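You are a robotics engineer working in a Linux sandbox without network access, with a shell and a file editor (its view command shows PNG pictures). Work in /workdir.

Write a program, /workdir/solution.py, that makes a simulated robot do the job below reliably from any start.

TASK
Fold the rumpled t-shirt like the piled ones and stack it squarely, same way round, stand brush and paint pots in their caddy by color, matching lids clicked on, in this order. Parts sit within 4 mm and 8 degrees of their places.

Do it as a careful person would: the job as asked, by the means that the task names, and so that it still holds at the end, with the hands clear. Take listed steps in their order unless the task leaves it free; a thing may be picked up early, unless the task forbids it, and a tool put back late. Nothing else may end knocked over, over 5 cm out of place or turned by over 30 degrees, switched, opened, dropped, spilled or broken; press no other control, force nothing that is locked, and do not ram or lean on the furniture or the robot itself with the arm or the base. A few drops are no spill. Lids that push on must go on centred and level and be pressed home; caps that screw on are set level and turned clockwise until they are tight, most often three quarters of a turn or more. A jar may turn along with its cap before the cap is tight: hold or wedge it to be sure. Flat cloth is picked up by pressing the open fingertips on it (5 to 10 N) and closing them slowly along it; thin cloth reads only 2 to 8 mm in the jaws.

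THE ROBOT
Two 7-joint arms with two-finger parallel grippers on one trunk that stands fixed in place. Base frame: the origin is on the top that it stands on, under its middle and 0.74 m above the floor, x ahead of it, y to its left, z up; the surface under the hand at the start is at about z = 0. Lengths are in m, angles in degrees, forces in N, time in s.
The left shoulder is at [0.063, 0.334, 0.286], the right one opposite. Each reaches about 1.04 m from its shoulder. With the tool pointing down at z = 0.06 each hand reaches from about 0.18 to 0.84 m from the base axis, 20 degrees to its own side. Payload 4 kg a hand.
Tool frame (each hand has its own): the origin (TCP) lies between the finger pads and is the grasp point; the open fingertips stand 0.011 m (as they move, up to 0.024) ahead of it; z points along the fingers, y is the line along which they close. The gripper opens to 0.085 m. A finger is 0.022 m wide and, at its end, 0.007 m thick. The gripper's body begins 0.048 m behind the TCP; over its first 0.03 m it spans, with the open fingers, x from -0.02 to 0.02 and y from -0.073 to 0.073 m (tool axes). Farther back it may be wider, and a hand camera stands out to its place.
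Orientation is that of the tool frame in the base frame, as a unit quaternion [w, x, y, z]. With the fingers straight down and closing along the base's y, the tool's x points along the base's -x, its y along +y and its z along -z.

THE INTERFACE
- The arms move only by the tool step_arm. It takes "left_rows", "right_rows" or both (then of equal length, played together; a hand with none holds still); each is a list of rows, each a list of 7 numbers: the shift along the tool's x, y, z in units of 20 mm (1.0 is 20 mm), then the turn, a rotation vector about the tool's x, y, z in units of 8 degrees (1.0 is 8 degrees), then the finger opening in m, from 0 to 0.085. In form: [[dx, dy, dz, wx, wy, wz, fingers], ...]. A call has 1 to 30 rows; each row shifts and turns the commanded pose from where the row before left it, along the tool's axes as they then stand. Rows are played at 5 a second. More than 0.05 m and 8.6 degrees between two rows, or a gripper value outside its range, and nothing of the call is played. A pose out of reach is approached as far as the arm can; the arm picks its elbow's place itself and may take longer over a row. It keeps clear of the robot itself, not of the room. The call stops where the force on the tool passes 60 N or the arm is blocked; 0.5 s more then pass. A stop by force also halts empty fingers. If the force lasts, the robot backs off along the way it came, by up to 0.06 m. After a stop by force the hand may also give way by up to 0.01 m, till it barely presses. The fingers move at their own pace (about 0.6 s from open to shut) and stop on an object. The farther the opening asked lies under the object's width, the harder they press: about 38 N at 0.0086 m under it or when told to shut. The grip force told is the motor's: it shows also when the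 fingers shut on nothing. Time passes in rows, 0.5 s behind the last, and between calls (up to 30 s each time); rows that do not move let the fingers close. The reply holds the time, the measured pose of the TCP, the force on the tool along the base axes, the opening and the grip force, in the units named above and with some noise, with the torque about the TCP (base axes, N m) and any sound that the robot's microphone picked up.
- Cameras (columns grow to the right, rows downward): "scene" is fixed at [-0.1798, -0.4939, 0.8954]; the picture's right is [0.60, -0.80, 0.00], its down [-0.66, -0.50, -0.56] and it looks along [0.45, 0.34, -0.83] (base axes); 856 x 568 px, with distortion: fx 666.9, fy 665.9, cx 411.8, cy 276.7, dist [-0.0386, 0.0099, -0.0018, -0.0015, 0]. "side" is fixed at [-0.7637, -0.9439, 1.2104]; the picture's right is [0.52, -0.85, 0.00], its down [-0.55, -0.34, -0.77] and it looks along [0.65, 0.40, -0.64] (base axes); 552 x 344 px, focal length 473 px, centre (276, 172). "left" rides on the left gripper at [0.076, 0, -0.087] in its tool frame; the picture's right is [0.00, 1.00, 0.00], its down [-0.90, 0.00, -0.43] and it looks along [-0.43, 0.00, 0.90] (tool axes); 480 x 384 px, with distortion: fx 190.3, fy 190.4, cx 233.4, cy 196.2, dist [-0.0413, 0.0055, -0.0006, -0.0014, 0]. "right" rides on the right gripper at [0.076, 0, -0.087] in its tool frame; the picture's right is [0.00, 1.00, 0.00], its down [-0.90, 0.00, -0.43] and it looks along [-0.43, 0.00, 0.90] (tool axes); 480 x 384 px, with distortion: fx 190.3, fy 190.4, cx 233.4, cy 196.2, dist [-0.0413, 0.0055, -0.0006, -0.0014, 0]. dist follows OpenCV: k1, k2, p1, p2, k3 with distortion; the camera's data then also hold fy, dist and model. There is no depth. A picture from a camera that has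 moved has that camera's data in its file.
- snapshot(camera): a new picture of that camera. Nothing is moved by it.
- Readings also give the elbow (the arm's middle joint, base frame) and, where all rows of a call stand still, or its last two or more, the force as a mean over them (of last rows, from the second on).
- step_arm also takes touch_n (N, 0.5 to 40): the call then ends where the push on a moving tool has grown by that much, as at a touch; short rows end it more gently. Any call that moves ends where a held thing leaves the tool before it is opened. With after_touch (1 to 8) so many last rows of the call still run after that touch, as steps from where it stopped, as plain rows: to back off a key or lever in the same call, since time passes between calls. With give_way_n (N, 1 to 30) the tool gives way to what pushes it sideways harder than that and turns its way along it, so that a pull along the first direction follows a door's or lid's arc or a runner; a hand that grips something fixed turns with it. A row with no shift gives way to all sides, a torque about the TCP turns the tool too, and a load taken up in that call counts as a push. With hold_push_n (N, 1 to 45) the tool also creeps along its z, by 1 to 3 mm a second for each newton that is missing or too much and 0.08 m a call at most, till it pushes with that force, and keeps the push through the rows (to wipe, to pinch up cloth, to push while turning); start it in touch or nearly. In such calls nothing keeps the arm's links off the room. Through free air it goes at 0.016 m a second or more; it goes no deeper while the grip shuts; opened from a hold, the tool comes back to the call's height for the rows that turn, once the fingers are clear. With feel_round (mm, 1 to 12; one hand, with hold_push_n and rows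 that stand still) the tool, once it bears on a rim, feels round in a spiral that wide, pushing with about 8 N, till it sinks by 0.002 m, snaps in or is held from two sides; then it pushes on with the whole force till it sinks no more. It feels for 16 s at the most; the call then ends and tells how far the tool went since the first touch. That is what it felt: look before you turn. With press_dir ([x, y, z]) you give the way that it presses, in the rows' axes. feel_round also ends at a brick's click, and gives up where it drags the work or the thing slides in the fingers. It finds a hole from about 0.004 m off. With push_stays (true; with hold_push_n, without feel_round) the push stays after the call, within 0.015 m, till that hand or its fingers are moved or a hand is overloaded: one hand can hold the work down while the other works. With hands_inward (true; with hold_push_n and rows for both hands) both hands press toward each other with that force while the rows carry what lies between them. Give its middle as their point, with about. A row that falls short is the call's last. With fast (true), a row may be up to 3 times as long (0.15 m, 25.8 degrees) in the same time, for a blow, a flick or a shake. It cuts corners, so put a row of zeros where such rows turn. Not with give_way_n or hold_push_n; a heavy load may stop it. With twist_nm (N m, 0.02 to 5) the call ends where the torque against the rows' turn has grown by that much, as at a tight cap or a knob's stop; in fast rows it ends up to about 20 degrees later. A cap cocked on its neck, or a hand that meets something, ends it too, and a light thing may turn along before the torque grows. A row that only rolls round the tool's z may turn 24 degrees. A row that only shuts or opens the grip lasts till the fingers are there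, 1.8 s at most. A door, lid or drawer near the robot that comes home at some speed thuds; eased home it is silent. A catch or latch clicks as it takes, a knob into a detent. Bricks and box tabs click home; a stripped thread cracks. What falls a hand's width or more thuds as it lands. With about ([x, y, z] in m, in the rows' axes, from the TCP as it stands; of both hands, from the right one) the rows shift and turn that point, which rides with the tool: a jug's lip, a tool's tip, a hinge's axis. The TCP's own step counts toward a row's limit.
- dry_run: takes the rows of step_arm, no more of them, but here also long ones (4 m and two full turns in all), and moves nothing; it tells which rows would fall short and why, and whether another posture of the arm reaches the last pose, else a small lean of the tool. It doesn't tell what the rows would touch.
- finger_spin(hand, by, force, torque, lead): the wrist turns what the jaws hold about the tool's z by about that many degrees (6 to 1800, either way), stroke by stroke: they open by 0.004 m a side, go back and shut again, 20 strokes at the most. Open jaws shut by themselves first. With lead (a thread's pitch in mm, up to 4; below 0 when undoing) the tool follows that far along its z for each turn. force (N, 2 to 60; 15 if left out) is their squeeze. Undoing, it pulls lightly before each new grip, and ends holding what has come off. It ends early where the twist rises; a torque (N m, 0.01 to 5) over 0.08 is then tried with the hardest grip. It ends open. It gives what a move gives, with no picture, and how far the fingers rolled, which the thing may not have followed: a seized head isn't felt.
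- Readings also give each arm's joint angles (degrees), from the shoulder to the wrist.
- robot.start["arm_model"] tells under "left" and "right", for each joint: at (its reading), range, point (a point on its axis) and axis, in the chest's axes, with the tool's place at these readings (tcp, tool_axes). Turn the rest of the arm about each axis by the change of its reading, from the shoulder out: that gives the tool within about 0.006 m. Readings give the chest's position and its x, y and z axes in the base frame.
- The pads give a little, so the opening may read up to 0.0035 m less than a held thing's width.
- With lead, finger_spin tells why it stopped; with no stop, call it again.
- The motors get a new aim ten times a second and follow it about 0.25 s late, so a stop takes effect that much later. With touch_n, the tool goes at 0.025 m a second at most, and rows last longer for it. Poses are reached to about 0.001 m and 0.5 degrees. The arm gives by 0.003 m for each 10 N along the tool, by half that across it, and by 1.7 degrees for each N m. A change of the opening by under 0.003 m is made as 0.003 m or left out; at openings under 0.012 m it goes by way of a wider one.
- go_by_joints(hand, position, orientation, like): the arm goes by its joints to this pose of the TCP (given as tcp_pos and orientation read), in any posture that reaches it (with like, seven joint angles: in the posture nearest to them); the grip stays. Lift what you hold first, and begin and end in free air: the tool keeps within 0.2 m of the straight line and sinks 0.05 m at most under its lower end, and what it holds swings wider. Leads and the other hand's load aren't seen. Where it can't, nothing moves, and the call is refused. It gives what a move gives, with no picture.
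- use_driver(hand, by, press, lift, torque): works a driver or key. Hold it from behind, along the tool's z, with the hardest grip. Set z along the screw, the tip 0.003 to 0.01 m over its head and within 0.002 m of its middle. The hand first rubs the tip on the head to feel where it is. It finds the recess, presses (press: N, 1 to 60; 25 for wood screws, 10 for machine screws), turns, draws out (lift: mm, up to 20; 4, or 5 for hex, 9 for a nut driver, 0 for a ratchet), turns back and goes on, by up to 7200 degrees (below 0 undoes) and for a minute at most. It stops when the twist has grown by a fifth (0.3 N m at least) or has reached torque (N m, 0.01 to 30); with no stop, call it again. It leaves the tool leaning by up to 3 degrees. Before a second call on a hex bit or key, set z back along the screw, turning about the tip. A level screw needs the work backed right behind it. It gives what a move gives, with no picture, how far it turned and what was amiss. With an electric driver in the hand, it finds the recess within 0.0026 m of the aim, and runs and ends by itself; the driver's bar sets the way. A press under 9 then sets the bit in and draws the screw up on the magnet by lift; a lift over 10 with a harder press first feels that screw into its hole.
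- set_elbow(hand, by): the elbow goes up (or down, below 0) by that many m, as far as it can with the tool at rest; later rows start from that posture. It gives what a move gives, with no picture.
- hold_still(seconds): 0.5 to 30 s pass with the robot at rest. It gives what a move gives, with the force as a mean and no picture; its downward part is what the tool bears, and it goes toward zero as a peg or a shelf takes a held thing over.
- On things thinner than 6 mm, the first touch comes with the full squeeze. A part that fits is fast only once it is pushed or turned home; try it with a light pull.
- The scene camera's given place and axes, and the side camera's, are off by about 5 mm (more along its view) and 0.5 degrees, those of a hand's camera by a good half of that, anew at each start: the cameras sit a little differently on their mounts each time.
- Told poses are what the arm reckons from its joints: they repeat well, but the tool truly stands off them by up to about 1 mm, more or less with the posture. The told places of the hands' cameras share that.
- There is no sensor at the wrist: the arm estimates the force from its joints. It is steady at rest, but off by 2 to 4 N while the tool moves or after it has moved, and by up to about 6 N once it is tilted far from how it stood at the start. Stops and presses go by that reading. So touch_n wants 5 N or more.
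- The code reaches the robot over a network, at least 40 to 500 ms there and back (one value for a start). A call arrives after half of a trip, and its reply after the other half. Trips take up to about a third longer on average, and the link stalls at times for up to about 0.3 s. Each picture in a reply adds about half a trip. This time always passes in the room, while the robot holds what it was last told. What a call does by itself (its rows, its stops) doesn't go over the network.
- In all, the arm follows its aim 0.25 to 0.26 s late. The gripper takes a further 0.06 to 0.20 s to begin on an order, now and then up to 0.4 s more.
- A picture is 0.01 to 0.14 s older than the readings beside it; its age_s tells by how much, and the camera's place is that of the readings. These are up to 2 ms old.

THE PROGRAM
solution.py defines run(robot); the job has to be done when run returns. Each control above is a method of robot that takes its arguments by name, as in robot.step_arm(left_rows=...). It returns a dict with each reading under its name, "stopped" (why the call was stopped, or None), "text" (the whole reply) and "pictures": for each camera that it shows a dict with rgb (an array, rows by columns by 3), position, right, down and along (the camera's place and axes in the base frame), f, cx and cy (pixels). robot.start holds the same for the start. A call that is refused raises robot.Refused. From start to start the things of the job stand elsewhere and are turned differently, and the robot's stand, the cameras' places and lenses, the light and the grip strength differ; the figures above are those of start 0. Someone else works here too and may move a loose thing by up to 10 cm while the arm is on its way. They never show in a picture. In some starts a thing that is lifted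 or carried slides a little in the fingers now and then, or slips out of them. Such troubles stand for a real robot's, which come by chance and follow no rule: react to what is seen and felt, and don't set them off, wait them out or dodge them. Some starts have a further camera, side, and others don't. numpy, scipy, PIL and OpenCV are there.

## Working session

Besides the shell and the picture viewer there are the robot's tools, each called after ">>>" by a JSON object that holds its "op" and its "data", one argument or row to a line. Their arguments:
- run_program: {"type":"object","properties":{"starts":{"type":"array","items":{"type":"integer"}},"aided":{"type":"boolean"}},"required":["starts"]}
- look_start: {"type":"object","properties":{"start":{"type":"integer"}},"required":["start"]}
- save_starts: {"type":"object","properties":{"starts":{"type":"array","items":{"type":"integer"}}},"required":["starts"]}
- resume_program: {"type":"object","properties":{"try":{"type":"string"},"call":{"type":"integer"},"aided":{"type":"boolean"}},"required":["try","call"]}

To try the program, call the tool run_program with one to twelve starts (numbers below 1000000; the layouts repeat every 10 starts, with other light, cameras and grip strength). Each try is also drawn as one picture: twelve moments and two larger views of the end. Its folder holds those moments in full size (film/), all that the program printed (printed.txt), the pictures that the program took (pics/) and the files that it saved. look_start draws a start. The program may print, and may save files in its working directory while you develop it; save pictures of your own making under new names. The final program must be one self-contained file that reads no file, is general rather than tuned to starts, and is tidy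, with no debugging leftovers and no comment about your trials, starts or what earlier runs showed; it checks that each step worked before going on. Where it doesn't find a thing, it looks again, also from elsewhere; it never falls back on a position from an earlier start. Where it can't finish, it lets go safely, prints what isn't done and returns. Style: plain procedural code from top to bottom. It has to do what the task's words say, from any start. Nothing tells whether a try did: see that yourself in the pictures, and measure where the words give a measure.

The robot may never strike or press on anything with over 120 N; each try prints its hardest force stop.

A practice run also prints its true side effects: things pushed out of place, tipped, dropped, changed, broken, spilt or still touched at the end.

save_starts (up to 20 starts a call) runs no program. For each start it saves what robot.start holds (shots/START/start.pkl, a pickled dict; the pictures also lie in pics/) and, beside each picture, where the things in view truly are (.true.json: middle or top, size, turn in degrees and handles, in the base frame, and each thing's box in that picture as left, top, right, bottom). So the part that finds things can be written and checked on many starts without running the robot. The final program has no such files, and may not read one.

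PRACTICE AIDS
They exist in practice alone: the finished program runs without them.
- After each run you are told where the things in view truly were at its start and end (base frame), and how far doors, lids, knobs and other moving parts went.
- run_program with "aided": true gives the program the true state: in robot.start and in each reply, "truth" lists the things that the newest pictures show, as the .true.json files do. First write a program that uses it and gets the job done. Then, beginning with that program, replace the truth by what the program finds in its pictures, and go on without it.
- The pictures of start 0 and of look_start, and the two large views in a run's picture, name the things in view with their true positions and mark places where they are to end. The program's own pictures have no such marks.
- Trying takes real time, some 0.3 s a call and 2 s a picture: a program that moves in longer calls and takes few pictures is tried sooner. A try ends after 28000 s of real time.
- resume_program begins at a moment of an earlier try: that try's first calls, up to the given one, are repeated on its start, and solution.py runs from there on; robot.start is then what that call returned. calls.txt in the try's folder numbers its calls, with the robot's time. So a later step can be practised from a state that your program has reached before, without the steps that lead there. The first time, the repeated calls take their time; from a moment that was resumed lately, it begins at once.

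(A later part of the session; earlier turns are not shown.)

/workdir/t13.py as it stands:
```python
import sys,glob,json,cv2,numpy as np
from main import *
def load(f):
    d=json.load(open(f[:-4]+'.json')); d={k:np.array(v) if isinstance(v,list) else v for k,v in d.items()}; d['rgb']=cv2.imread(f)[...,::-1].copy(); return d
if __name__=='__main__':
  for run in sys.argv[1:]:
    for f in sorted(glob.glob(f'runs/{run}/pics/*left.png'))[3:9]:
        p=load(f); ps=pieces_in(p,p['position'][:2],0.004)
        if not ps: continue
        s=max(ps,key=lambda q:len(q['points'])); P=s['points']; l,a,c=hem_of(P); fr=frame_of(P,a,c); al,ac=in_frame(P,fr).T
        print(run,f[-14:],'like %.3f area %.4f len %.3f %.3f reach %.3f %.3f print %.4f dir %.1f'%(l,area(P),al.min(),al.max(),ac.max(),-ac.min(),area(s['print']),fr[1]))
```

>>> {"op": "run_program", "data": {
  "starts": [100,101,103,105,108,110,111,118,102,104]
}}

```text
start 100: the program ran to its end; ended at 406 s after 188 calls; force stops 0; side effects: none; picture: runs/045_start100/film.png
truly, at the start (base frame, m): purple t-shirt middle [0.14, -0.099, 0.032], its own corners (two of the hem, then the upper outer ends) [[0.094, -0.18, 0.004], [0.162, -0.13, 0.001], [0.242, -0.096, 0.003], [0.052, -0.063, 0.009]], the middle of its top edge [0.165, -0.012, 0.01], 22% lying open; orange paint pot middle [0.364, -0.435, 0.028], turned -45.0 degrees; black paint pot middle [0.415, -0.486, 0.028], turned -45.0 degrees; green paint pot middle [0.313, -0.384, 0.028], turned -45.0 degrees; stencil brush middle [0.272, -0.527, 0.042], turned -45.0 degrees; orange pot lid middle [0.37, -0.537, 0.012], turned -45.0 degrees; black pot lid middle [0.262, -0.429, 0.012], turned -45.0 degrees; green pot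 lid middle [0.316, -0.483, 0.012], turned -45.0 degrees; paint caddy middle [0.428, -0.371, 0.018], turned -45.0 degrees; paint board middle [0.357, -0.442, 0.003], turned -45.0 degrees
truly, at the end (base frame, m): purple t-shirt middle [-0.114, 0.176, 0.054], its own corners (two of the hem, then the upper outer ends) [[-0.134, 0.265, 0.042], [-0.062, 0.223, 0.047], [-0.077, 0.203, 0.052], [-0.109, 0.191, 0.05]], the middle of its top edge [-0.058, 0.266, 0.033], 29% lying open; orange paint pot middle [0.381, -0.314, 0.034], turned -43.0 degrees; black paint pot middle [0.42, -0.355, 0.034], turned -44.0 degrees; green paint pot middle [0.46, -0.394, 0.034], turned -43.0 degrees; stencil brush middle [0.494, -0.429, 0.046], turned -34.0 degrees; orange pot lid middle [0.381, -0.314, 0.055], turned -40.0 degrees; black pot lid middle [0.42, -0.355, 0.055], turned -40.0 degrees; green pot lid middle [0.46, -0.394, 0.055], turned -41.0 degrees; paint caddy middle [0.43, -0.372, 0.018], turned -45.0 degrees; paint board middle [0.358, -0.442, 0.003], turned -45.0 degrees; folded purple t-shirt middle [-0.109, 0.174, 0.03], turned -25.0 degrees; folded purple t-shirt middle [-0.114, 0.183, 0.01], turned -28.0 degrees; red tape gun middle [-0.253, 0.499, 0.029], turned 55.0 degrees

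start 101: the program ran to its end; ended at 954 s after 395 calls; force stops 0; side effects: none; picture: runs/045_start101/film.png
truly, at the start (base frame, m): purple t-shirt middle [0.104, -0.134, 0.032], its own corners (two of the hem, then the upper outer ends) [[0.059, -0.216, 0.004], [0.127, -0.165, 0.001], [0.207, -0.132, 0.003], [0.017, -0.099, 0.009]], the middle of its top edge [0.129, -0.047, 0.01], 22% lying open; orange paint pot middle [0.329, -0.47, 0.028], turned -45.0 degrees; black paint pot middle [0.38, -0.521, 0.028], turned -45.0 degrees; green paint pot middle [0.278, -0.419, 0.028], turned -45.0 degrees; stencil brush middle [0.237, -0.562, 0.042], turned -45.0 degrees; orange pot lid middle [0.334, -0.572, 0.012], turned -45.0 degrees; black pot lid middle [0.227, -0.465, 0.012], turned -45.0 degrees; green pot lid middle [0.281, -0.518, 0.012], turned -45.0 degrees; paint board middle [0.322, -0.477, 0.003], turned -45.0 degrees; paint caddy middle [0.392, -0.407, 0.018], turned -45.0 degrees; orange napkin middle [0.701, -0.183, 0.014], its own corners [[0.766, -0.192, 0.001], [0.746, -0.101, 0.004], [0.598, -0.202, 0.001], [0.738, -0.294, 0.001]], 34% lying open
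truly, at the end (base frame, m): purple t-shirt middle [-0.202, 0.054, 0.056], its own corners (two of the hem, then the upper outer ends) [[-0.228, 0.113, 0.042], [-0.119, 0.047, 0.042], [-0.188, 0.099, 0.051], [-0.18, 0.108, 0.042]], the middle of its top edge [-0.097, 0.118, 0.041], 32% lying open; orange paint pot middle [0.347, -0.348, 0.034], turned -46.0 degrees; black paint pot middle [0.387, -0.388, 0.034], turned -44.0 degrees; green paint pot middle [0.426, -0.428, 0.034], turned -45.0 degrees; stencil brush middle [0.459, -0.464, 0.046], turned -33.0 degrees; orange pot lid middle [0.347, -0.348, 0.055], turned -45.0 degrees; black pot lid middle [0.387, -0.388, 0.055], turned -45.0 degrees; green pot lid middle [0.426, -0.428, 0.055], turned -45.0 degrees; paint caddy middle [0.395, -0.407, 0.018], turned -46.0 degrees; paint board middle [0.322, -0.477, 0.003], turned -45.0 degrees; folded purple t-shirt middle [-0.186, 0.067, 0.03], turned -49.0 degrees; folded purple t-shirt middle [-0.185, 0.074, 0.01], turned -51.0 degrees

start 103: the program ran to its end; ended at 398 s after 190 calls; force stops 0; side effects: none; picture: runs/045_start103/film.png
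truly, at the start (base frame, m): purple t-shirt middle [0.14, -0.169, 0.032], its own corners (two of the hem, then the upper outer ends) [[0.094, -0.251, 0.004], [0.162, -0.201, 0.001], [0.242, -0.167, 0.003], [0.052, -0.134, 0.009]], the middle of its top edge [0.165, -0.082, 0.01], 22% lying open; orange paint pot middle [0.364, -0.506, 0.028], turned -45.0 degrees; black paint pot middle [0.415, -0.556, 0.028], turned -45.0 degrees; green paint pot middle [0.313, -0.455, 0.028], turned -45.0 degrees; stencil brush middle [0.272, -0.598, 0.042], turned -45.0 degrees; orange pot lid middle [0.37, -0.607, 0.012], turned -45.0 degrees; black pot lid middle [0.262, -0.5, 0.012], turned -45.0 degrees; green pot lid middle [0.316, -0.554, 0.012], turned -45.0 degrees; paint board middle [0.357, -0.513, 0.003], turned -45.0 degrees; paint caddy middle [0.428, -0.442, 0.018], turned -45.0 degrees
truly, at the end (base frame, m): purple t-shirt middle [-0.166, 0.073, 0.057], its own corners (two of the hem, then the upper outer ends) [[-0.159, 0.18, 0.044], [-0.097, 0.106, 0.05], [-0.127, 0.054, 0.053], [-0.157, 0.096, 0.062]], the middle of its top edge [-0.088, 0.135, 0.042], 27% lying open; orange paint pot middle [0.383, -0.385, 0.034], turned -46.0 degrees; black paint pot middle [0.422, -0.425, 0.034], turned -46.0 degrees; green paint pot middle [0.461, -0.465, 0.034], turned -46.0 degrees; stencil brush middle [0.497, -0.5, 0.046], turned -36.0 degrees; orange pot lid middle [0.383, -0.385, 0.055], turned -46.0 degrees; black pot lid middle [0.422, -0.425, 0.055], turned -48.0 degrees; green pot lid middle [0.461, -0.465, 0.055], turned -46.0 degrees; paint caddy middle [0.431, -0.443, 0.018], turned -45.0 degrees; paint board middle [0.358, -0.513, 0.003], turned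 -45.0 degrees; folded purple t-shirt middle [-0.159, 0.073, 0.03], turned -47.0 degrees; folded purple t-shirt middle [-0.158, 0.08, 0.01], turned -50.0 degrees; red tape gun middle [-0.253, 0.428, 0.029], turned 55.0 degrees

start 105: the program ran to its end; ended at 367 s after 191 calls; force stops 0; side effects: none; picture: runs/045_start105/film.png
truly, at the start (base frame, m): purple t-shirt middle [0.14, -0.099, 0.032], its own corners (two of the hem, then the upper outer ends) [[0.094, -0.18, 0.004], [0.162, -0.13, 0.001], [0.242, -0.096, 0.003], [0.052, -0.063, 0.009]], the middle of its top edge [0.165, -0.012, 0.01], 22% lying open; orange paint pot middle [0.364, -0.435, 0.028], turned -45.0 degrees; black paint pot middle [0.415, -0.486, 0.028], turned -45.0 degrees; green paint pot middle [0.313, -0.384, 0.028], turned -45.0 degrees; stencil brush middle [0.272, -0.527, 0.042], turned -45.0 degrees; orange pot lid middle [0.37, -0.537, 0.012], turned -45.0 degrees; black pot lid middle [0.262, -0.429, 0.012], turned -45.0 degrees; green pot lid middle [0.316, -0.483, 0.012], turned -45.0 degrees; paint board middle [0.357, -0.442, 0.003], turned -45.0 degrees; paint caddy middle [0.428, -0.371, 0.018], turned -45.0 degrees
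truly, at the end (base frame, m): purple t-shirt middle [-0.095, 0.19, 0.054], its own corners (two of the hem, then the upper outer ends) [[-0.046, 0.261, 0.044], [-0.019, 0.187, 0.047], [-0.064, 0.21, 0.059], [-0.088, 0.198, 0.053]], the middle of its top edge [0.007, 0.221, 0.036], 30% lying open; orange paint pot middle [0.381, -0.314, 0.034], turned -42.0 degrees; black paint pot middle [0.42, -0.353, 0.034], turned -44.0 degrees; green paint pot middle [0.458, -0.393, 0.034], turned -44.0 degrees; stencil brush middle [0.493, -0.428, 0.046], turned -34.0 degrees; orange pot lid middle [0.381, -0.314, 0.055], turned -40.0 degrees; black pot lid middle [0.42, -0.353, 0.055], turned -40.0 degrees; green pot lid middle [0.458, -0.393, 0.055], turned -40.0 degrees; paint caddy middle [0.429, -0.371, 0.018], turned -45.0 degrees; paint board middle [0.357, -0.442, 0.003], turned -45.0 degrees; folded purple t-shirt middle [-0.093, 0.192, 0.03], turned -69.0 degrees; folded purple t-shirt middle [-0.092, 0.195, 0.01], turned -72.0 degrees; red tape gun middle [-0.253, 0.499, 0.029], turned 55.0 degrees; orange napkin middle [0.737, -0.148, 0.014], its own corners [[0.801, -0.157, 0.001], [0.782, -0.065, 0.004], [0.633, -0.167, 0.001], [0.773, -0.258, 0.001]], 34% lying open

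start 108: the program ran to its end; ended at 375 s after 184 calls; force stops 0; side effects: none; picture: runs/045_start108/film.png
truly, at the start (base frame, m): purple t-shirt middle [0.14, -0.099, 0.032], its own corners (two of the hem, then the upper outer ends) [[0.094, -0.18, 0.004], [0.162, -0.13, 0.001], [0.242, -0.096, 0.003], [0.052, -0.063, 0.009]], the middle of its top edge [0.165, -0.012, 0.01], 22% lying open; orange paint pot middle [0.364, -0.435, 0.028], turned -45.0 degrees; black paint pot middle [0.415, -0.486, 0.028], turned -45.0 degrees; green paint pot middle [0.313, -0.384, 0.028], turned -45.0 degrees; stencil brush middle [0.272, -0.527, 0.042], turned -45.0 degrees; orange pot lid middle [0.37, -0.537, 0.012], turned -45.0 degrees; black pot lid middle [0.262, -0.429, 0.012], turned -45.0 degrees; green pot lid middle [0.316, -0.483, 0.012], turned -45.0 degrees; paint caddy middle [0.428, -0.371, 0.018], turned -45.0 degrees; paint board middle [0.357, -0.442, 0.003], turned -45.0 degrees
truly, at the end (base frame, m): purple t-shirt middle [-0.098, 0.177, 0.053], its own corners (two of the hem, then the upper outer ends) [[-0.1, 0.266, 0.048], [-0.007, 0.207, 0.05], [-0.042, 0.176, 0.05], [-0.104, 0.189, 0.049]], the middle of its top edge [-0.029, 0.259, 0.038], 30% lying open; orange paint pot middle [0.382, -0.312, 0.034], turned -43.0 degrees; black paint pot middle [0.422, -0.352, 0.034], turned -43.0 degrees; green paint pot middle [0.462, -0.391, 0.034], turned -42.0 degrees; stencil brush middle [0.495, -0.426, 0.046], turned -33.0 degrees; orange pot lid middle [0.382, -0.312, 0.055], turned -40.0 degrees; black pot lid middle [0.422, -0.352, 0.055], turned -40.0 degrees; green pot lid middle [0.462, -0.391, 0.055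], turned -40.0 degrees; paint caddy middle [0.431, -0.37, 0.018], turned -45.0 degrees; paint board middle [0.358, -0.442, 0.003], turned -45.0 degrees; folded purple t-shirt middle [-0.1, 0.181, 0.03], turned -31.0 degrees; folded purple t-shirt middle [-0.104, 0.191, 0.01], turned -34.0 degrees; red tape gun middle [-0.253, 0.499, 0.029], turned 55.0 degrees; orange napkin middle [0.737, -0.148, 0.014], its own corners [[0.801, -0.157, 0.001], [0.782, -0.065, 0.004], [0.633, -0.167, 0.001], [0.773, -0.258, 0.001]], 34% lying open

start 110: the program ran to its end; ended at 414 s after 195 calls; force stops 0; side effects: none; picture: runs/045_start110/film.png
truly, at the start (base frame, m): purple t-shirt middle [0.14, -0.099, 0.032], its own corners (two of the hem, then the upper outer ends) [[0.094, -0.18, 0.004], [0.162, -0.13, 0.001], [0.242, -0.096, 0.003], [0.052, -0.063, 0.009]], the middle of its top edge [0.165, -0.012, 0.01], 22% lying open; orange paint pot middle [0.364, -0.435, 0.028], turned -45.0 degrees; black paint pot middle [0.415, -0.486, 0.028], turned -45.0 degrees; green paint pot middle [0.313, -0.384, 0.028], turned -45.0 degrees; stencil brush middle [0.272, -0.527, 0.042], turned -45.0 degrees; orange pot lid middle [0.37, -0.537, 0.012], turned -45.0 degrees; black pot lid middle [0.262, -0.429, 0.012], turned -45.0 degrees; green pot lid middle [0.316, -0.483, 0.012], turned -45.0 degrees; paint board middle [0.357, -0.442, 0.003], turned -45.0 degrees; paint caddy middle [0.428, -0.371, 0.018], turned -45.0 degrees
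truly, at the end (base frame, m): purple t-shirt middle [-0.118, 0.159, 0.057], its own corners (two of the hem, then the upper outer ends) [[-0.147, 0.257, 0.047], [-0.062, 0.178, 0.057], [-0.075, 0.173, 0.057], [-0.117, 0.169, 0.07]], the middle of its top edge [-0.069, 0.262, 0.043], 28% lying open; orange paint pot middle [0.381, -0.313, 0.034], turned -44.0 degrees; black paint pot middle [0.421, -0.353, 0.034], turned -46.0 degrees; green paint pot middle [0.46, -0.393, 0.034], turned -44.0 degrees; stencil brush middle [0.493, -0.428, 0.046], turned -37.0 degrees; orange pot lid middle [0.381, -0.313, 0.055], turned -41.0 degrees; black pot lid middle [0.421, -0.353, 0.055], turned -38.0 degrees; green pot lid middle [0.46, -0.393, 0.055], turned -39.0 degrees; folded purple t-shirt middle [-0.109, 0.174, 0.03], turned -25.0 degrees; folded purple t-shirt middle [-0.114, 0.183, 0.01], turned -28.0 degrees; paint board middle [0.358, -0.442, 0.003], turned -45.0 degrees; paint caddy middle [0.429, -0.371, 0.018], turned -45.0 degrees; red tape gun middle [-0.253, 0.499, 0.029], turned 55.0 degrees
Stopped: the caddy is not to be seen. Not done: click the lids on.

start 111: the program ran to its end; ended at 389 s after 185 calls; force stops 0; side effects: none; picture: runs/045_start111/film.png
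truly, at the start (base frame, m): purple t-shirt middle [0.104, -0.134, 0.032], its own corners (two of the hem, then the upper outer ends) [[0.059, -0.216, 0.004], [0.127, -0.165, 0.001], [0.207, -0.132, 0.003], [0.017, -0.099, 0.009]], the middle of its top edge [0.129, -0.047, 0.01], 22% lying open; orange paint pot middle [0.329, -0.47, 0.028], turned -45.0 degrees; black paint pot middle [0.38, -0.521, 0.028], turned -45.0 degrees; green paint pot middle [0.278, -0.419, 0.028], turned -45.0 degrees; stencil brush middle [0.237, -0.562, 0.042], turned -45.0 degrees; orange pot lid middle [0.334, -0.572, 0.012], turned -45.0 degrees; black pot lid middle [0.227, -0.465, 0.012], turned -45.0 degrees; green pot lid middle [0.281, -0.518, 0.012], turned -45.0 degrees; paint caddy middle [0.392, -0.407, 0.018], turned -45.0 degrees; paint board middle [0.322, -0.477, 0.003], turned -45.0 degrees
truly, at the end (base frame, m): purple t-shirt middle [-0.192, 0.06, 0.055], its own corners (two of the hem, then the upper outer ends) [[-0.169, 0.158, 0.047], [-0.094, 0.083, 0.056], [-0.175, 0.103, 0.065], [-0.211, 0.089, 0.058]], the middle of its top edge [-0.117, 0.123, 0.043], 28% lying open; orange paint pot middle [0.346, -0.349, 0.034], turned -46.0 degrees; black paint pot middle [0.386, -0.388, 0.034], turned -45.0 degrees; green paint pot middle [0.425, -0.428, 0.034], turned -46.0 degrees; stencil brush middle [0.459, -0.462, 0.046], turned -33.0 degrees; orange pot lid middle [0.346, -0.349, 0.055], turned -45.0 degrees; black pot lid middle [0.386, -0.388, 0.055], turned -45.0 degrees; green pot lid middle [0.425, -0.428, 0.055], turned -46.0 degrees; paint caddy middle [0.395, -0.407, 0.018], turned -45.0 degrees; paint board middle [0.322, -0.477, 0.003],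 turned -45.0 degrees; folded purple t-shirt middle [-0.186, 0.067, 0.03], turned -49.0 degrees; folded purple t-shirt middle [-0.185, 0.074, 0.01], turned -51.0 degrees

start 118: the program ran to its end; ended at 388 s after 189 calls; force stops 0; side effects: none; picture: runs/045_start118/film.png
truly, at the start (base frame, m): purple t-shirt middle [0.14, -0.099, 0.032], its own corners (two of the hem, then the upper outer ends) [[0.094, -0.18, 0.004], [0.162, -0.13, 0.001], [0.242, -0.096, 0.003], [0.052, -0.063, 0.009]], the middle of its top edge [0.165, -0.012, 0.01], 22% lying open; orange paint pot middle [0.364, -0.435, 0.028], turned -45.0 degrees; black paint pot middle [0.415, -0.486, 0.028], turned -45.0 degrees; green paint pot middle [0.313, -0.384, 0.028], turned -45.0 degrees; stencil brush middle [0.272, -0.527, 0.042], turned -45.0 degrees; orange pot lid middle [0.37, -0.537, 0.012], turned -45.0 degrees; black pot lid middle [0.262, -0.429, 0.012], turned -45.0 degrees; green pot lid middle [0.316, -0.483, 0.012], turned -45.0 degrees; paint board middle [0.357, -0.442, 0.003], turned -45.0 degrees; paint caddy middle [0.428, -0.371, 0.018], turned -45.0 degrees
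truly, at the end (base frame, m): purple t-shirt middle [-0.096, 0.177, 0.056], its own corners (two of the hem, then the upper outer ends) [[-0.095, 0.262, 0.045], [-0.031, 0.229, 0.052], [-0.058, 0.173, 0.065], [-0.096, 0.196, 0.059]], the middle of its top edge [-0.017, 0.247, 0.041], 27% lying open; orange paint pot middle [0.38, -0.314, 0.034], turned -44.0 degrees; black paint pot middle [0.42, -0.353, 0.034], turned -44.0 degrees; green paint pot middle [0.459, -0.393, 0.034], turned -45.0 degrees; stencil brush middle [0.493, -0.427, 0.046], turned -38.0 degrees; orange pot lid middle [0.38, -0.314, 0.055], turned -42.0 degrees; black pot lid middle [0.42, -0.353, 0.055], turned -42.0 degrees; green pot lid middle [0.459, -0.393, 0.055], turned -38.0 degrees; paint caddy middle [0.429, -0.371, 0.018], turned -45.0 degrees; paint board middle [0.358, -0.442, 0.003], turned -45.0 degrees; folded purple t-shirt middle [-0.1, 0.181, 0.03], turned -31.0 degrees; folded purple t-shirt middle [-0.104, 0.191, 0.01], turned -34.0 degrees; red tape gun middle [-0.253, 0.499, 0.029], turned 55.0 degrees; orange napkin middle [0.737, -0.148, 0.014], its own corners [[0.801, -0.157, 0.001], [0.782, -0.065, 0.004], [0.633, -0.167, 0.001], [0.773, -0.258, 0.001]], 34% lying open

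start 102: the program ran to its end; ended at 397 s after 190 calls; force stops 0; side effects: none; picture: runs/045_start102/film.png
truly, at the start (base frame, m): purple t-shirt middle [0.069, -0.169, 0.032], its own corners (two of the hem, then the upper outer ends) [[0.023, -0.251, 0.004], [0.091, -0.201, 0.001], [0.172, -0.167, 0.003], [-0.018, -0.134, 0.009]], the middle of its top edge [0.094, -0.082, 0.01], 22% lying open; orange paint pot middle [0.293, -0.506, 0.028], turned -45.0 degrees; black paint pot middle [0.344, -0.556, 0.028], turned -45.0 degrees; green paint pot middle [0.243, -0.455, 0.028], turned -45.0 degrees; stencil brush middle [0.202, -0.598, 0.042], turned -45.0 degrees; orange pot lid middle [0.299, -0.607, 0.012], turned -45.0 degrees; black pot lid middle [0.192, -0.5, 0.012], turned -45.0 degrees; green pot lid middle [0.245, -0.554, 0.012], turned -45.0 degrees; paint board middle [0.286, -0.513, 0.003], turned -45.0 degrees
truly, at the end (base frame, m): purple t-shirt middle [-0.105, 0.208, 0.055], its own corners (two of the hem, then the upper outer ends) [[-0.048, 0.287, 0.051], [-0.025, 0.213, 0.045], [-0.048, 0.181, 0.06], [-0.117, 0.219, 0.049]], the middle of its top edge [-0.016, 0.254, 0.042], 28% lying open; orange paint pot middle [0.311, -0.385, 0.034], turned -45.0 degrees; black paint pot middle [0.35, -0.425, 0.034], turned -45.0 degrees; green paint pot middle [0.389, -0.464, 0.034], turned -45.0 degrees; stencil brush middle [0.423, -0.499, 0.046], turned -26.0 degrees; orange pot lid middle [0.311, -0.385, 0.055], turned -39.0 degrees; black pot lid middle [0.35, -0.425, 0.055], turned -37.0 degrees; green pot lid middle [0.389, -0.464, 0.055], turned -38.0 degrees; paint caddy middle [0.359, -0.443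, 0.018], turned -45.0 degrees; paint board middle [0.287, -0.513, 0.003], turned -45.0 degrees; folded purple t-shirt middle [-0.094, 0.21, 0.03], turned -65.0 degrees; folded purple t-shirt middle [-0.094, 0.214, 0.01], turned -68.0 degrees; red tape gun middle [-0.323, 0.428, 0.029], turned 55.0 degrees

start 104: the program ran to its end; ended at 358 s after 196 calls; force stops 0; side effects: none; picture: runs/045_start104/film.png
truly, at the start (base frame, m): purple t-shirt middle [0.14, -0.169, 0.032], its own corners (two of the hem, then the upper outer ends) [[0.094, -0.251, 0.004], [0.162, -0.201, 0.001], [0.242, -0.167, 0.003], [0.052, -0.134, 0.009]], the middle of its top edge [0.165, -0.082, 0.01], 22% lying open; orange paint pot middle [0.364, -0.506, 0.028], turned -45.0 degrees; black paint pot middle [0.415, -0.556, 0.028], turned -45.0 degrees; green paint pot middle [0.313, -0.455, 0.028], turned -45.0 degrees; stencil brush middle [0.272, -0.598, 0.042], turned -45.0 degrees; orange pot lid middle [0.37, -0.607, 0.012], turned -45.0 degrees; black pot lid middle [0.262, -0.5, 0.012], turned -45.0 degrees; green pot lid middle [0.316, -0.554, 0.012], turned -45.0 degrees; paint caddy middle [0.428, -0.442, 0.018], turned -45.0 degrees; paint board middle [0.357, -0.513, 0.003], turned -45.0 degrees
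truly, at the end (base frame, m): purple t-shirt middle [-0.065, 0.185, 0.055], its own corners (two of the hem, then the upper outer ends) [[-0.036, 0.277, 0.047], [0.014, 0.191, 0.047], [-0.022, 0.163, 0.065], [-0.041, 0.204, 0.053]], the middle of its top edge [0.024, 0.241, 0.038], 30% lying open; orange paint pot middle [0.38, -0.384, 0.034], turned -46.0 degrees; black paint pot middle [0.419, -0.424, 0.034], turned -52.0 degrees; green paint pot middle [0.459, -0.463, 0.034], turned -47.0 degrees; stencil brush middle [0.493, -0.499, 0.046], turned -56.0 degrees; orange pot lid middle [0.38, -0.384, 0.055], turned -48.0 degrees; black pot lid middle [0.419, -0.424, 0.055], turned -48.0 degrees; green pot lid middle [0.459, -0.463, 0.055], turned -49.0 degrees; paint caddy middle [0.429, -0.442, 0.018], turned -45.0 degrees; paint board middle [0.357, -0.513, 0.003], turned -45.0 degrees; folded purple t-shirt middle [-0.064, 0.188, 0.03], turned -52.0 degrees; folded purple t-shirt middle [-0.063, 0.194, 0.01], turned -54.0 degrees; red tape gun middle [-0.253, 0.428, 0.029], turned 55.0 degrees
```

```bash
cd /workdir; python last.py v/a.png $(ls runs | grep ^045); grep -E "leant|REFUSED|SHORT|left the" runs/045*/log.txt | grep -v "'by': 0.2" | sed -E 's/F\[[^]]*\]//g; s/q3=[^ ]* ev=[^ ]*//g' | cut -c1-250; for d in runs/045*; do echo $d hangs $(grep -c ^HANG_ $d/log.txt) takes $(grep -c ^TAKE $d/log.txt) putback $(grep -c ^PUT_BACK $d/log.txt) press $(grep -c ^PRESS_LID $d/log.txt) snaps $(grep -c "heard.*snap" $d/log.txt) $(grep ^LIES $d/log.txt | cut -c19-) $(grep ^SIZE_OF $d/log.txt | sed 's/.*->//' | uniq | tr -d '\n'); done
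```

```text
045_start100 [-0.09  -0.077] [0.103 0.094] print 0.0033 [-0.029  0.   ] creases 0.00000
045_start101 [-0.115 -0.09 ] [0.102 0.089] print 0.0030 [-0.039 -0.006] creases 0.00000
045_start102 [-0.097 -0.085] [0.098 0.096] print 0.0034 [-0.043 -0.003] creases 0.00021
045_start103 [-0.093 -0.077] [0.096 0.1  ] print 0.0031 [-0.037 -0.   ] creases 0.00004
045_start104 [-0.095 -0.093] [0.097 0.096] print 0.0036 [-0.033 -0.007] creases 0.00000
045_start105 [-0.093 -0.087] [0.096 0.09 ] print 0.0034 [-0.03  -0.007] creases 0.00009
045_start108 [-0.094 -0.098] [0.101 0.093] print 0.0036 [-0.035 -0.006] creases 0.00006
045_start110 [-0.103 -0.09 ] [0.104 0.096] print 0.0034 [-0.042 -0.008] creases 0.00010
045_start111 [-0.098 -0.09 ] [0.099 0.099] print 0.0030 [-0.046 -0.006] creases 0.00013
045_start118 [-0.089 -0.087] [0.1  0.09] print 0.0030 [-0.032 -0.007] creases 0.00017
runs/045_start101/log.txt:#172 t=509.3 rt=3844 {'touch_n': 5.5} l[0.2627, 0.0757, 0.4192]  o=0.0/22.6  r[0.5437, -0.2049, 0.4202]  o=0.0035/9.8  STOP stopped in row 5 (left hand): the held thing left the tool 
runs/045_start104/log.txt:#116 t=252.4 rt=1179  r[0.4152, -0.5245, 0.1006]  o=0.0/17.9  STOP stopped in row 4 (right hand): the held thing left the tool 
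runs/045_start105/log.txt:#7 t=17.0 rt=18  l[0.0385, -0.0957, 0.0514]  o=0.03/0.0  r[0.2318, -0.1032, 0.038]  o=0.0295/0.2   ["left SHORT: row 19 (row 19: the arm would meet the robot's body; short by 0.013 m and 0.0 degrees)"]
runs/045_start108/log.txt:#7 t=17.4 rt=21  l[0.036, -0.0996, 0.0498]  o=0.0304/0.0  r[0.2327, -0.1061, 0.0384]  o=0.0304/0.0   ["left SHORT: row 19 (row 19: the arm would meet the robot's body; short by 0.011 m and 0.0 degrees)"]
runs/045_start100 hangs 2 takes 7 putback 0 press 0 snaps 3 True [0.3772 0.1626] [0.1885 0.1716] [0.1868 0.173 ]
runs/045_start101 hangs 25 takes 7 putback 0 press 0 snaps 3 True [0.3784 0.1518] [0.3551 0.1816] [0.2014 0.1837] [0.1995 0.1835]
runs/045_start102 hangs 2 takes 7 putback 0 press 0 snaps 3 True [0.3907 0.1687] [0.19 0.1751] [0.1901 0.1753]
runs/045_start103 hangs 2 takes 7 putback 0 press 0 snaps 3 True [0.3818 0.1662] [0.1892 0.1662] [0.1874 0.1662]
runs/045_start104 hangs 2 takes 8 putback 1 press 0 snaps 3 True [0.3872 0.182 ] [0.1931 0.1841] [0.1915 0.1838]
runs/045_start105 hangs 2 takes 7 putback 0 press 0 snaps 3 True [0.3889 0.175 ] [0.1945 0.1821]
runs/045_start108 hangs 2 takes 7 putback 0 press 0 snaps 3 True [0.3924 0.1715] [0.1927 0.1768] [0.1927 0.175 ]
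runs/045_start110 hangs 2 takes 7 putback 0 press 0 snaps 3 True [0.3801 0.1644] [0.1874 0.1662]
runs/045_start111 hangs 2 takes 7 putback 0 press 0 snaps 3 True [0.3907 0.1715] [0.1892 0.1838]
runs/045_start118 hangs 2 takes 7 putback 0 press 0 snaps 3 True [0.382 0.1607] [0.1882 0.1613] [0.1863 0.1629]
```

View /workdir/v/a.png

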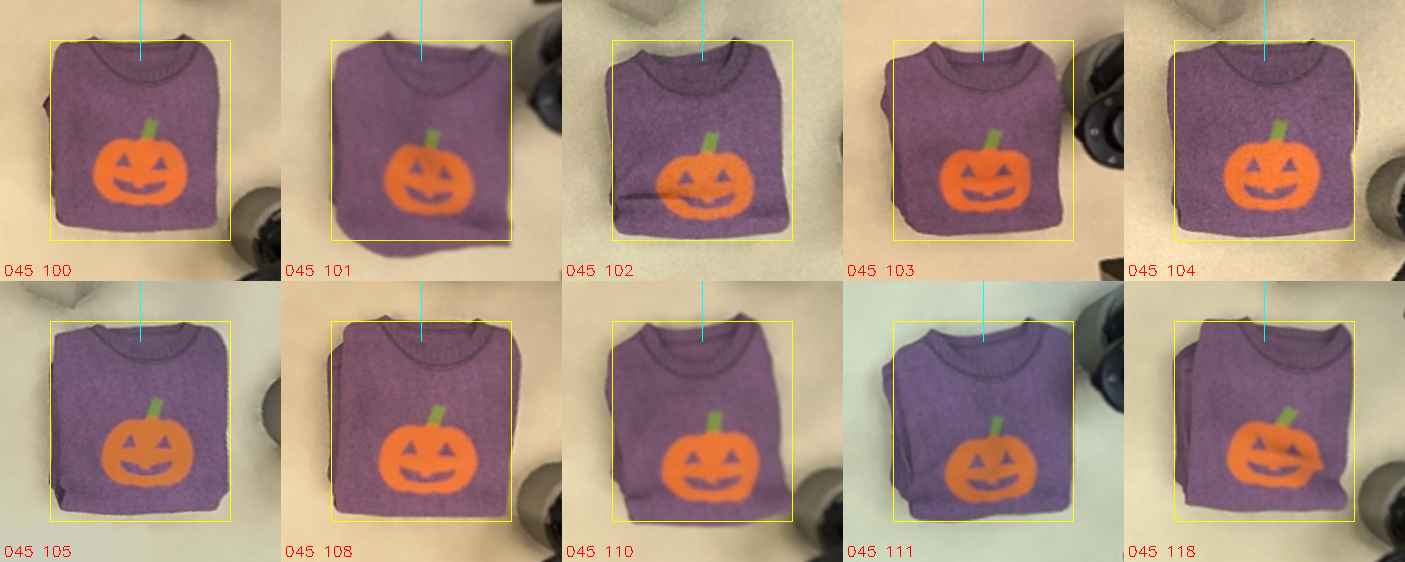

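```bash
cd /workdir; ls; wc -l src/*.py main.py; cat build.sh; cat src/a_core.py
```

```text
__pycache__
build.sh
carry.py
dev.py
devinit.py
dry1.py
dry2.py
dry3.py
evmax.py
exp1.py
exp2.py
full.py
last.py
lay_view.sh
lib.py
main.py
mont.py
pics
rows.py
runs
seq.py
shirt.py
shots
show.py
solution.py
spy.py
src
src_old1
src_old2
src_old3
src_old4
stackview.py
stages.py
start0
t1.py
t10.py
t11.py
t12.py
t13.py
t14.py
t15.py
t16.py
t17.py
t2.py
t3.py
t4.py
t5.py
t6.py
t7.py
t8.py
t9.py
v
viz.py
   229 src/a_core.py
   129 src/b1_shirt_see.py
   423 src/b2_shirt_do.py
   175 src/c_paint_see.py
   283 src/d_paint_do.py
    28 src/z_run.py
  1267 main.py
  2534 total
#!/bin/sh
cd /workdir && cat src/*.py > main.py
"""Fold the t-shirt onto its pile, stand the brush and the paint pots in their caddy, click the lids on.

Lengths are in m and angles in degrees, in the base frame. A hand's pose is the array
[x, y, z, yaw, lean x, lean y, opening]; the lean is the way the fingers point off the vertical.
"""
import itertools

import cv2
import numpy as np
from scipy import ndimage
from scipy.optimize import least_squares
from scipy.spatial.transform import Rotation

HANDS = ("left", "right")
SHOULDER = {"left": np.array([0.063, 0.334, 0.286]), "right": np.array([0.063, -0.334, 0.286])}
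WRIST_TO_TCP = 0.31
WRIST_NEAREST, WRIST_FARTHEST = 0.25, 0.68
CAMERA_ASIDE = 0.076
CAMERA_ABOVE = 0.087
OPEN = 0.085

# The robot, its last readings, and what has been found out so far.
job = {}


# ---------------------------------------------------------------- geometry

def toward(angle):
    """Unit vector along a heading."""
    return np.stack([np.cos(np.radians(angle)), np.sin(np.radians(angle))], -1)


def heading(vector):
    return np.degrees(np.arctan2(vector[1], vector[0]))


def length(vector):
    return np.linalg.norm(vector, axis=-1)


def wrap(angle, middle=0.0, period=360.0):
    """The equal angle that lies nearest to middle."""
    return (angle - middle + period / 2) % period - period / 2 + middle


def turned(points, angle):
    """Points of the plane, turned about the origin."""
    return np.asarray(points) @ np.array([toward(angle), toward(angle + 90)])


def at_height(points, z):
    points = np.asarray(points, float)[..., :2]
    return np.concatenate([points, np.full(points.shape[:-1] + (1,), z)], -1)


# ---------------------------------------------------------------- moving

def tool_axes(pose):
    lean = Rotation.from_rotvec([pose[5], -pose[4], 0], degrees=True)
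    return (lean * Rotation.from_euler("z", pose[3], degrees=True)).as_matrix() * [-1, 1, -1]


def bearing(hand, point):
    """Heading from the arm's base to a point. The wrist can take yaws of 10 to 350 degrees more."""
    return wrap(heading(point[:2] - SHOULDER[hand][:2]), -45 if hand == "left" else 45)


def pose_of(hand):
    place = np.array(job["readings"][hand + "_tcp_pos"])
    axes = Rotation.from_quat(np.roll(job["readings"][hand + "_orientation"], -1)).as_matrix()
    lean = toward(heading(axes[:, 2])) * np.degrees(np.arctan2(length(axes[:2, 2]), -axes[2, 2]))
    upright = Rotation.from_rotvec([-lean[1], lean[0], 0], degrees=True).as_matrix() @ axes
    roll = job["readings"][hand + "_joint angles"][6] * (1 if hand == "right" else -1)
    yaw = wrap(heading(-upright[:, 0]), bearing(hand, place) + 180 + roll)
    return np.array([*place, yaw, *lean, job["opening"][hand]])


def way(at=(), z=np.nan, yaw=np.nan, lean=(np.nan, np.nan), opening=np.nan):
    """A pose to go to; what is left out stays as it is."""
    pose = np.array([np.nan, np.nan, z, yaw, *lean, opening])
    pose[:len(at)] = at
    return pose


def note(reply):
    job["readings"].update(reply)
    job["sounds"] += [line for line in reply["text"].splitlines() if line.startswith("heard")]
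    return reply


def play(*stages, stride=0.04, **options):
    """Go through stages ({hand: pose}) in straight lines. Tells whether the last one was reached."""
    poses = {hand: pose_of(hand) for hand in HANDS if any(hand in stage for stage in stages)}
    rows = {hand: [] for hand in poses}
    for stage in stages:
        goals = {hand: np.where(np.isnan(stage.get(hand, pose)), pose, stage.get(hand, pose))
                 for hand, pose in poses.items()}
        shift = max(length((goals[hand] - poses[hand])[:3]) for hand in poses)
        turn = max(length((goals[hand] - poses[hand])[3:6]) for hand in poses)
        count = int(np.ceil(max(shift / stage.get("stride", stride), turn / 8, 1e-3)))
        for hand in poses:
            track = np.linspace(poses[hand], goals[hand], count + 1)
            for old, new in zip(track, track[1:]):
                axes = tool_axes(old)
                spin = Rotation.from_matrix(axes.T @ tool_axes(new)).as_rotvec(degrees=True)
                rows[hand].append(np.r_[(new - old)[:3] @ axes / 0.02, spin / 8, goals[hand][6]].tolist())
        poses = goals
    for first in range(0, max(map(len, rows.values())), 30):
        part = {hand: rows[hand][first:first + 30] for hand in rows}
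        reply = note(job["robot"].step_arm(**{hand + "_rows": part[hand] for hand in part}, **options))
        job["opening"].update({hand: part[hand][-1][6] for hand in part})
        if reply["stopped"]:
            return False
    return all(length((pose_of(hand) - poses[hand])[:3]) < 0.015 for hand in poses)


def move(hand, *ways, **options):
    return play(*[{hand: pose} for pose in ways], **options)


def go_by_joints(hand, pose, like):
    """Go to a pose in the posture that is most like the given joint angles, or else by rows."""
    orientation = np.roll(Rotation.from_matrix(tool_axes(pose)).as_quat(), 1)
    try:
        note(job["robot"].go_by_joints(hand=hand, position=pose[:3].tolist(), orientation=orientation.tolist(),
                                       like=[float(angle) for angle in like]))
    except job["robot"].Refused:
        move(hand, pose)


def push(hand, force, seconds, **options):
    """Press straight down with a force."""
    rows = [[0, 0, 0, 0, 0, 0, job["opening"][hand]]] * round(5 * seconds)
    down = (-tool_axes(pose_of(hand))[2]).tolist()
    note(job["robot"].step_arm(**{hand + "_rows": rows}, hold_push_n=force, press_dir=down, **options))


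def opening_of(hand):
    return job["readings"][hand + "_opening"]


def tip_ahead(opening):
    """How far the fingertips stand ahead of the TCP."""
    return np.interp(opening, [0.012, 0.025, 0.04, 0.055, 0.07, 0.085],
                     [0.0243, 0.0242, 0.0227, 0.0203, 0.0165, 0.0112])


def reach_lean(hand, point, along=None):
    """The least lean that brings the wrist within its shoulder's reach; along limits it to one heading."""
    out = np.asarray(point[:2]) - SHOULDER[hand][:2]
    inward = heading(-out if length(out) < 0.4 else out)
    line = toward(inward if along is None else wrap(along, inward, 180))
    for angle in range(0, 40):
        slant = toward(angle) * WRIST_TO_TCP
        reach = length(np.r_[out - line * slant[1], point[2] + slant[0] - SHOULDER[hand][2]])
        if WRIST_NEAREST < reach < WRIST_FARTHEST:
            break
    return line * angle


def raise_elbow(hand):
    """Bring a leaning elbow upright, where it is clear of the wall and of the other arm."""
    for _ in range(2):
        if abs(job["readings"][hand + "_joint angles"][2]) > 25:
            note(job["robot"].set_elbow(hand=hand, by=0.2))


# ---------------------------------------------------------------- pictures

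def corrected(picture, error):
    """The picture's camera, shifted and turned on its mount by error."""
    axes = np.array([picture["right"], picture["down"], picture["along"]])
    right, down, along = Rotation.from_rotvec(error[3:6]).as_matrix() @ axes
    return dict(picture, position=picture["position"] + error[:3] @ axes, right=right, down=down, along=along)


def look(hand):
    picture = job["robot"].snapshot(camera=hand)["pictures"][hand]
    return corrected(picture, job["mount"][hand])


def project(picture, points):
    """Pixel places of points; those behind or far beside the camera fall outside the picture."""
    offset = np.asarray(points) - picture["position"]
    depth = np.maximum(offset @ picture["along"], 1e-3)
    x, y = np.clip(offset @ picture["right"] / depth, -3, 3), np.clip(offset @ picture["down"] / depth, -3, 3)
    k1, k2, p1, p2, k3 = picture["dist"]
    r2 = x * x + y * y
    gain = 1 + r2 * (k1 + r2 * (k2 + r2 * k3))
    return np.stack([picture["f"] * (x * gain + 2 * p1 * x * y + p2 * (r2 + 2 * x * x)) + picture["cx"],
                     picture["fy"] * (y * gain + p1 * (r2 + 2 * y * y) + 2 * p2 * x * y) + picture["cy"]], -1)


def sample(picture, points, past_fingers=False):
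    """Colours at a 2-D array of points; NaN outside the picture and where the fingers may hide them."""
    pixels = project(picture, points).astype(np.float32)
    image = picture["rgb"].astype(np.float32)
    if not past_fingers:
        image[int(picture["cy"] + 0.17 * picture["fy"]):] = np.nan
    colours = cv2.remap(image, pixels[..., 0], pixels[..., 1], cv2.INTER_CUBIC, borderValue=(np.nan,) * 3)
    return np.maximum(colours, 0)


def grid(middle, half, pitch, angle=0.0):
    """A square of points round middle; its first index runs along the heading angle."""
    steps = np.arange(-round(half / pitch), round(half / pitch) + 1) * pitch
    return np.asarray(middle)[:2] + turned(np.stack(np.meshgrid(steps, steps, indexing="ij"), -1), angle)


def smooth(image):
    return cv2.GaussianBlur(image, (3, 3), 0)


def tint(colours):
    """Redness, blueness and brightness on a log scale, so that light and colour cast only add."""
    red, green, blue = np.moveaxis(np.log(colours + 12), -1, 0)
    return np.stack([red - green, blue - green, 0.4 * green], -1)


def view_pose(hand, target, z, yaw, slant=0.15):
    """The pose at height z whose camera looks down on target, by slant toward the fingers."""
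    place = at_height(target[:2] + toward(yaw) * (CAMERA_ASIDE - slant * (z + CAMERA_ABOVE)), z)
    return way(place, yaw=yaw, lean=reach_lean(hand, place))


def distance_to_line(points, start, end):
    span = end - start
    share = np.clip((points - start) @ span / max(span @ span, 1e-9), 0, 1)
    return length(points - start - np.multiply.outer(share, span))
```

```bash
cd /workdir; cat src/b1_shirt_see.py
```

```text
# ---------------------------------------------------------------- seeing the shirt

CLOTH_PITCH = 0.0025
HEM_WIDTH, SHIRT_LENGTH = 0.29, 0.395


def wall_in(picture):
    """The table's edge at the wall ahead, as (distance, heading), or None."""
    places = np.stack(np.meshgrid(np.arange(0.34, 0.8, 0.002), np.arange(-0.5, 0.1, 0.01), indexing="ij"), -1)
    edges = []
    for angle in range(15, 76):
        light = np.log(sample(picture, at_height(turned(places, angle), 0)).mean(2) + 12)
        drop = np.nan_to_num(np.minimum(light[:-6] - light[6:], 0.4)).mean(1)
        edges.append((drop.max(), places[drop.argmax() + 3, 0, 0], angle))
    return max(edges)[1:] if max(edges)[0] > 0.09 else None


def pieces_in(picture, around, z):
    """The pieces of shirt cloth near a place.

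    Each has the points that it covers at height z, those of its print, those that lie in the
    shade of a crease, and whether all of it is in view.
    """
    points = grid(around, 0.4, CLOTH_PITCH)
    tints = tint(sample(picture, at_height(points, z)))
    unseen = ndimage.binary_dilation(np.isnan(tints[..., 0]), iterations=3, border_value=1)
    tints = np.nan_to_num(tints - np.nanmedian(tints, (0, 1)))
    purple = (tints[..., 1] > 0.25) & (tints[..., 0] > 0.08)
    orange = (tints[..., 0] > 0.4) & (tints[..., 1] < -0.25)
    creased = ndimage.median_filter(tints[..., 2], 11) - ndimage.uniform_filter(tints[..., 2], 2) > 0.05
    labels, count = ndimage.label(ndimage.binary_closing(ndimage.binary_opening(purple)))
    pieces = []
    for blob in (labels == k + 1 for k in range(count)):
        if blob.sum() * CLOTH_PITCH ** 2 > 0.002:
            hull = cv2.convexHull(cv2.findNonZero(blob.astype(np.uint8)))
            printed = ndimage.binary_dilation(cv2.fillConvexPoly(np.zeros(blob.shape), hull, 1), iterations=2) & orange
            whole = ndimage.binary_fill_holes(blob | ndimage.binary_closing(blob | printed, iterations=2))
            pieces.append({"points": points[whole], "print": points[printed & whole], "whole": not unseen[whole].any(),
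                           "creases": points[creased & ndimage.binary_erosion(blob, iterations=3)]})
    return pieces


def area(points):
    return len(points) * CLOTH_PITCH ** 2


def farthest(points, angle):
    """The point that lies farthest toward a heading."""
    along = points @ toward(angle)
    return points[along > along.max() - CLOTH_PITCH].mean(0)


def inside(points, tip, by):
    """The place that lies a little way into the cloth from a tip of it."""
    inward = points[length(points - tip) < 0.04].mean(0) - tip
    return tip + by * inward / length(inward)


def corners_of(points):
    """The outline's corners, sharpest first, each with its angle."""
    hull = cv2.convexHull(points.astype(np.float32))[:, 0].astype(float)
    angles = [360 * area(points[length(points - tip) < 0.035]) / (np.pi * 0.035 ** 2) for tip in hull]
    corners = []
    for angle, tip in sorted(zip(angles, hull), key=lambda corner: corner[0]):
        if all(length(tip - other) > 0.05 for other, _ in corners):
            corners.append((tip, angle))
    return corners


def farthest_tips(points):
    """The two corners that lie farthest apart."""
    tips = [tip for tip, _ in corners_of(points)]
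    return max(itertools.combinations(tips, 2), key=lambda pair: length(pair[0] - pair[1]))


def end_tips(points, angle):
    """The two outer corners of the end that lies toward a heading; sharp ones are preferred."""
    corners = corners_of(points)
    return [max(corners, key=lambda corner: corner[0] @ toward(angle + side) - 0.0012 * max(corner[1], 80))[0]
            for side in (50, -50)]


def hem_of(points):
    """The end of the outline that is most like a flat hem: (likeness, heading into the shirt, its two corners)."""
    depth, ends = 0.1, []
    for angle in np.arange(0, 360, 1.5):
        along, across = turned(points, -angle).T
        along = along - np.partition(along, 40)[40]
        strip = across[along < depth]
        middle = np.median(strip)
        shared = area(strip[abs(strip - middle) < HEM_WIDTH / 2])
        ends.append((shared / (area(strip) + HEM_WIDTH * depth - shared), angle))
    likeness, angle = max(ends)
    along = points @ toward(angle)
    strip = points[along < along.min() + depth]
    return likeness, angle, [farthest(strip, angle + 135), farthest(strip, angle - 135)]


def frame_of(points, angle, corners):
    """The flat shirt's own axes: the middle of its hem, and the heading from there to between its collar's tips."""
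    along = points @ toward(angle)
    hem, top = np.mean(corners, 0), points[along > along.max() - 0.025]
    return hem, heading((farthest(top, angle + 12) + farthest(top, angle - 12)) / 2 - hem)


def in_frame(points, frame):
    return turned(points - frame[0], -frame[1])


def from_frame(points, frame):
    return frame[0] + turned(points, frame[1])


def squared(points, near):
    """The middle of an oblong of cloth, and the heading of its sides that lies nearest to a given one."""
    middle, _, angle = cv2.minAreaRect(points.astype(np.float32))
    return np.array(middle), wrap(angle, near, 90)


def size_of(piece, frame):
    return np.ptp(in_frame(piece["points"], frame), axis=0)


def frame_of_pile(pile):
    """The pile's middle and the heading toward its collar. The print is at the other end, on the top shirt's middle line."""
    frame = squared(pile["points"], heading(pile["points"].mean(0) - pile["print"].mean(0)))
    return from_frame([0, in_frame(pile["print"], frame)[:, 1].mean() / 2], frame), frame[1]
```

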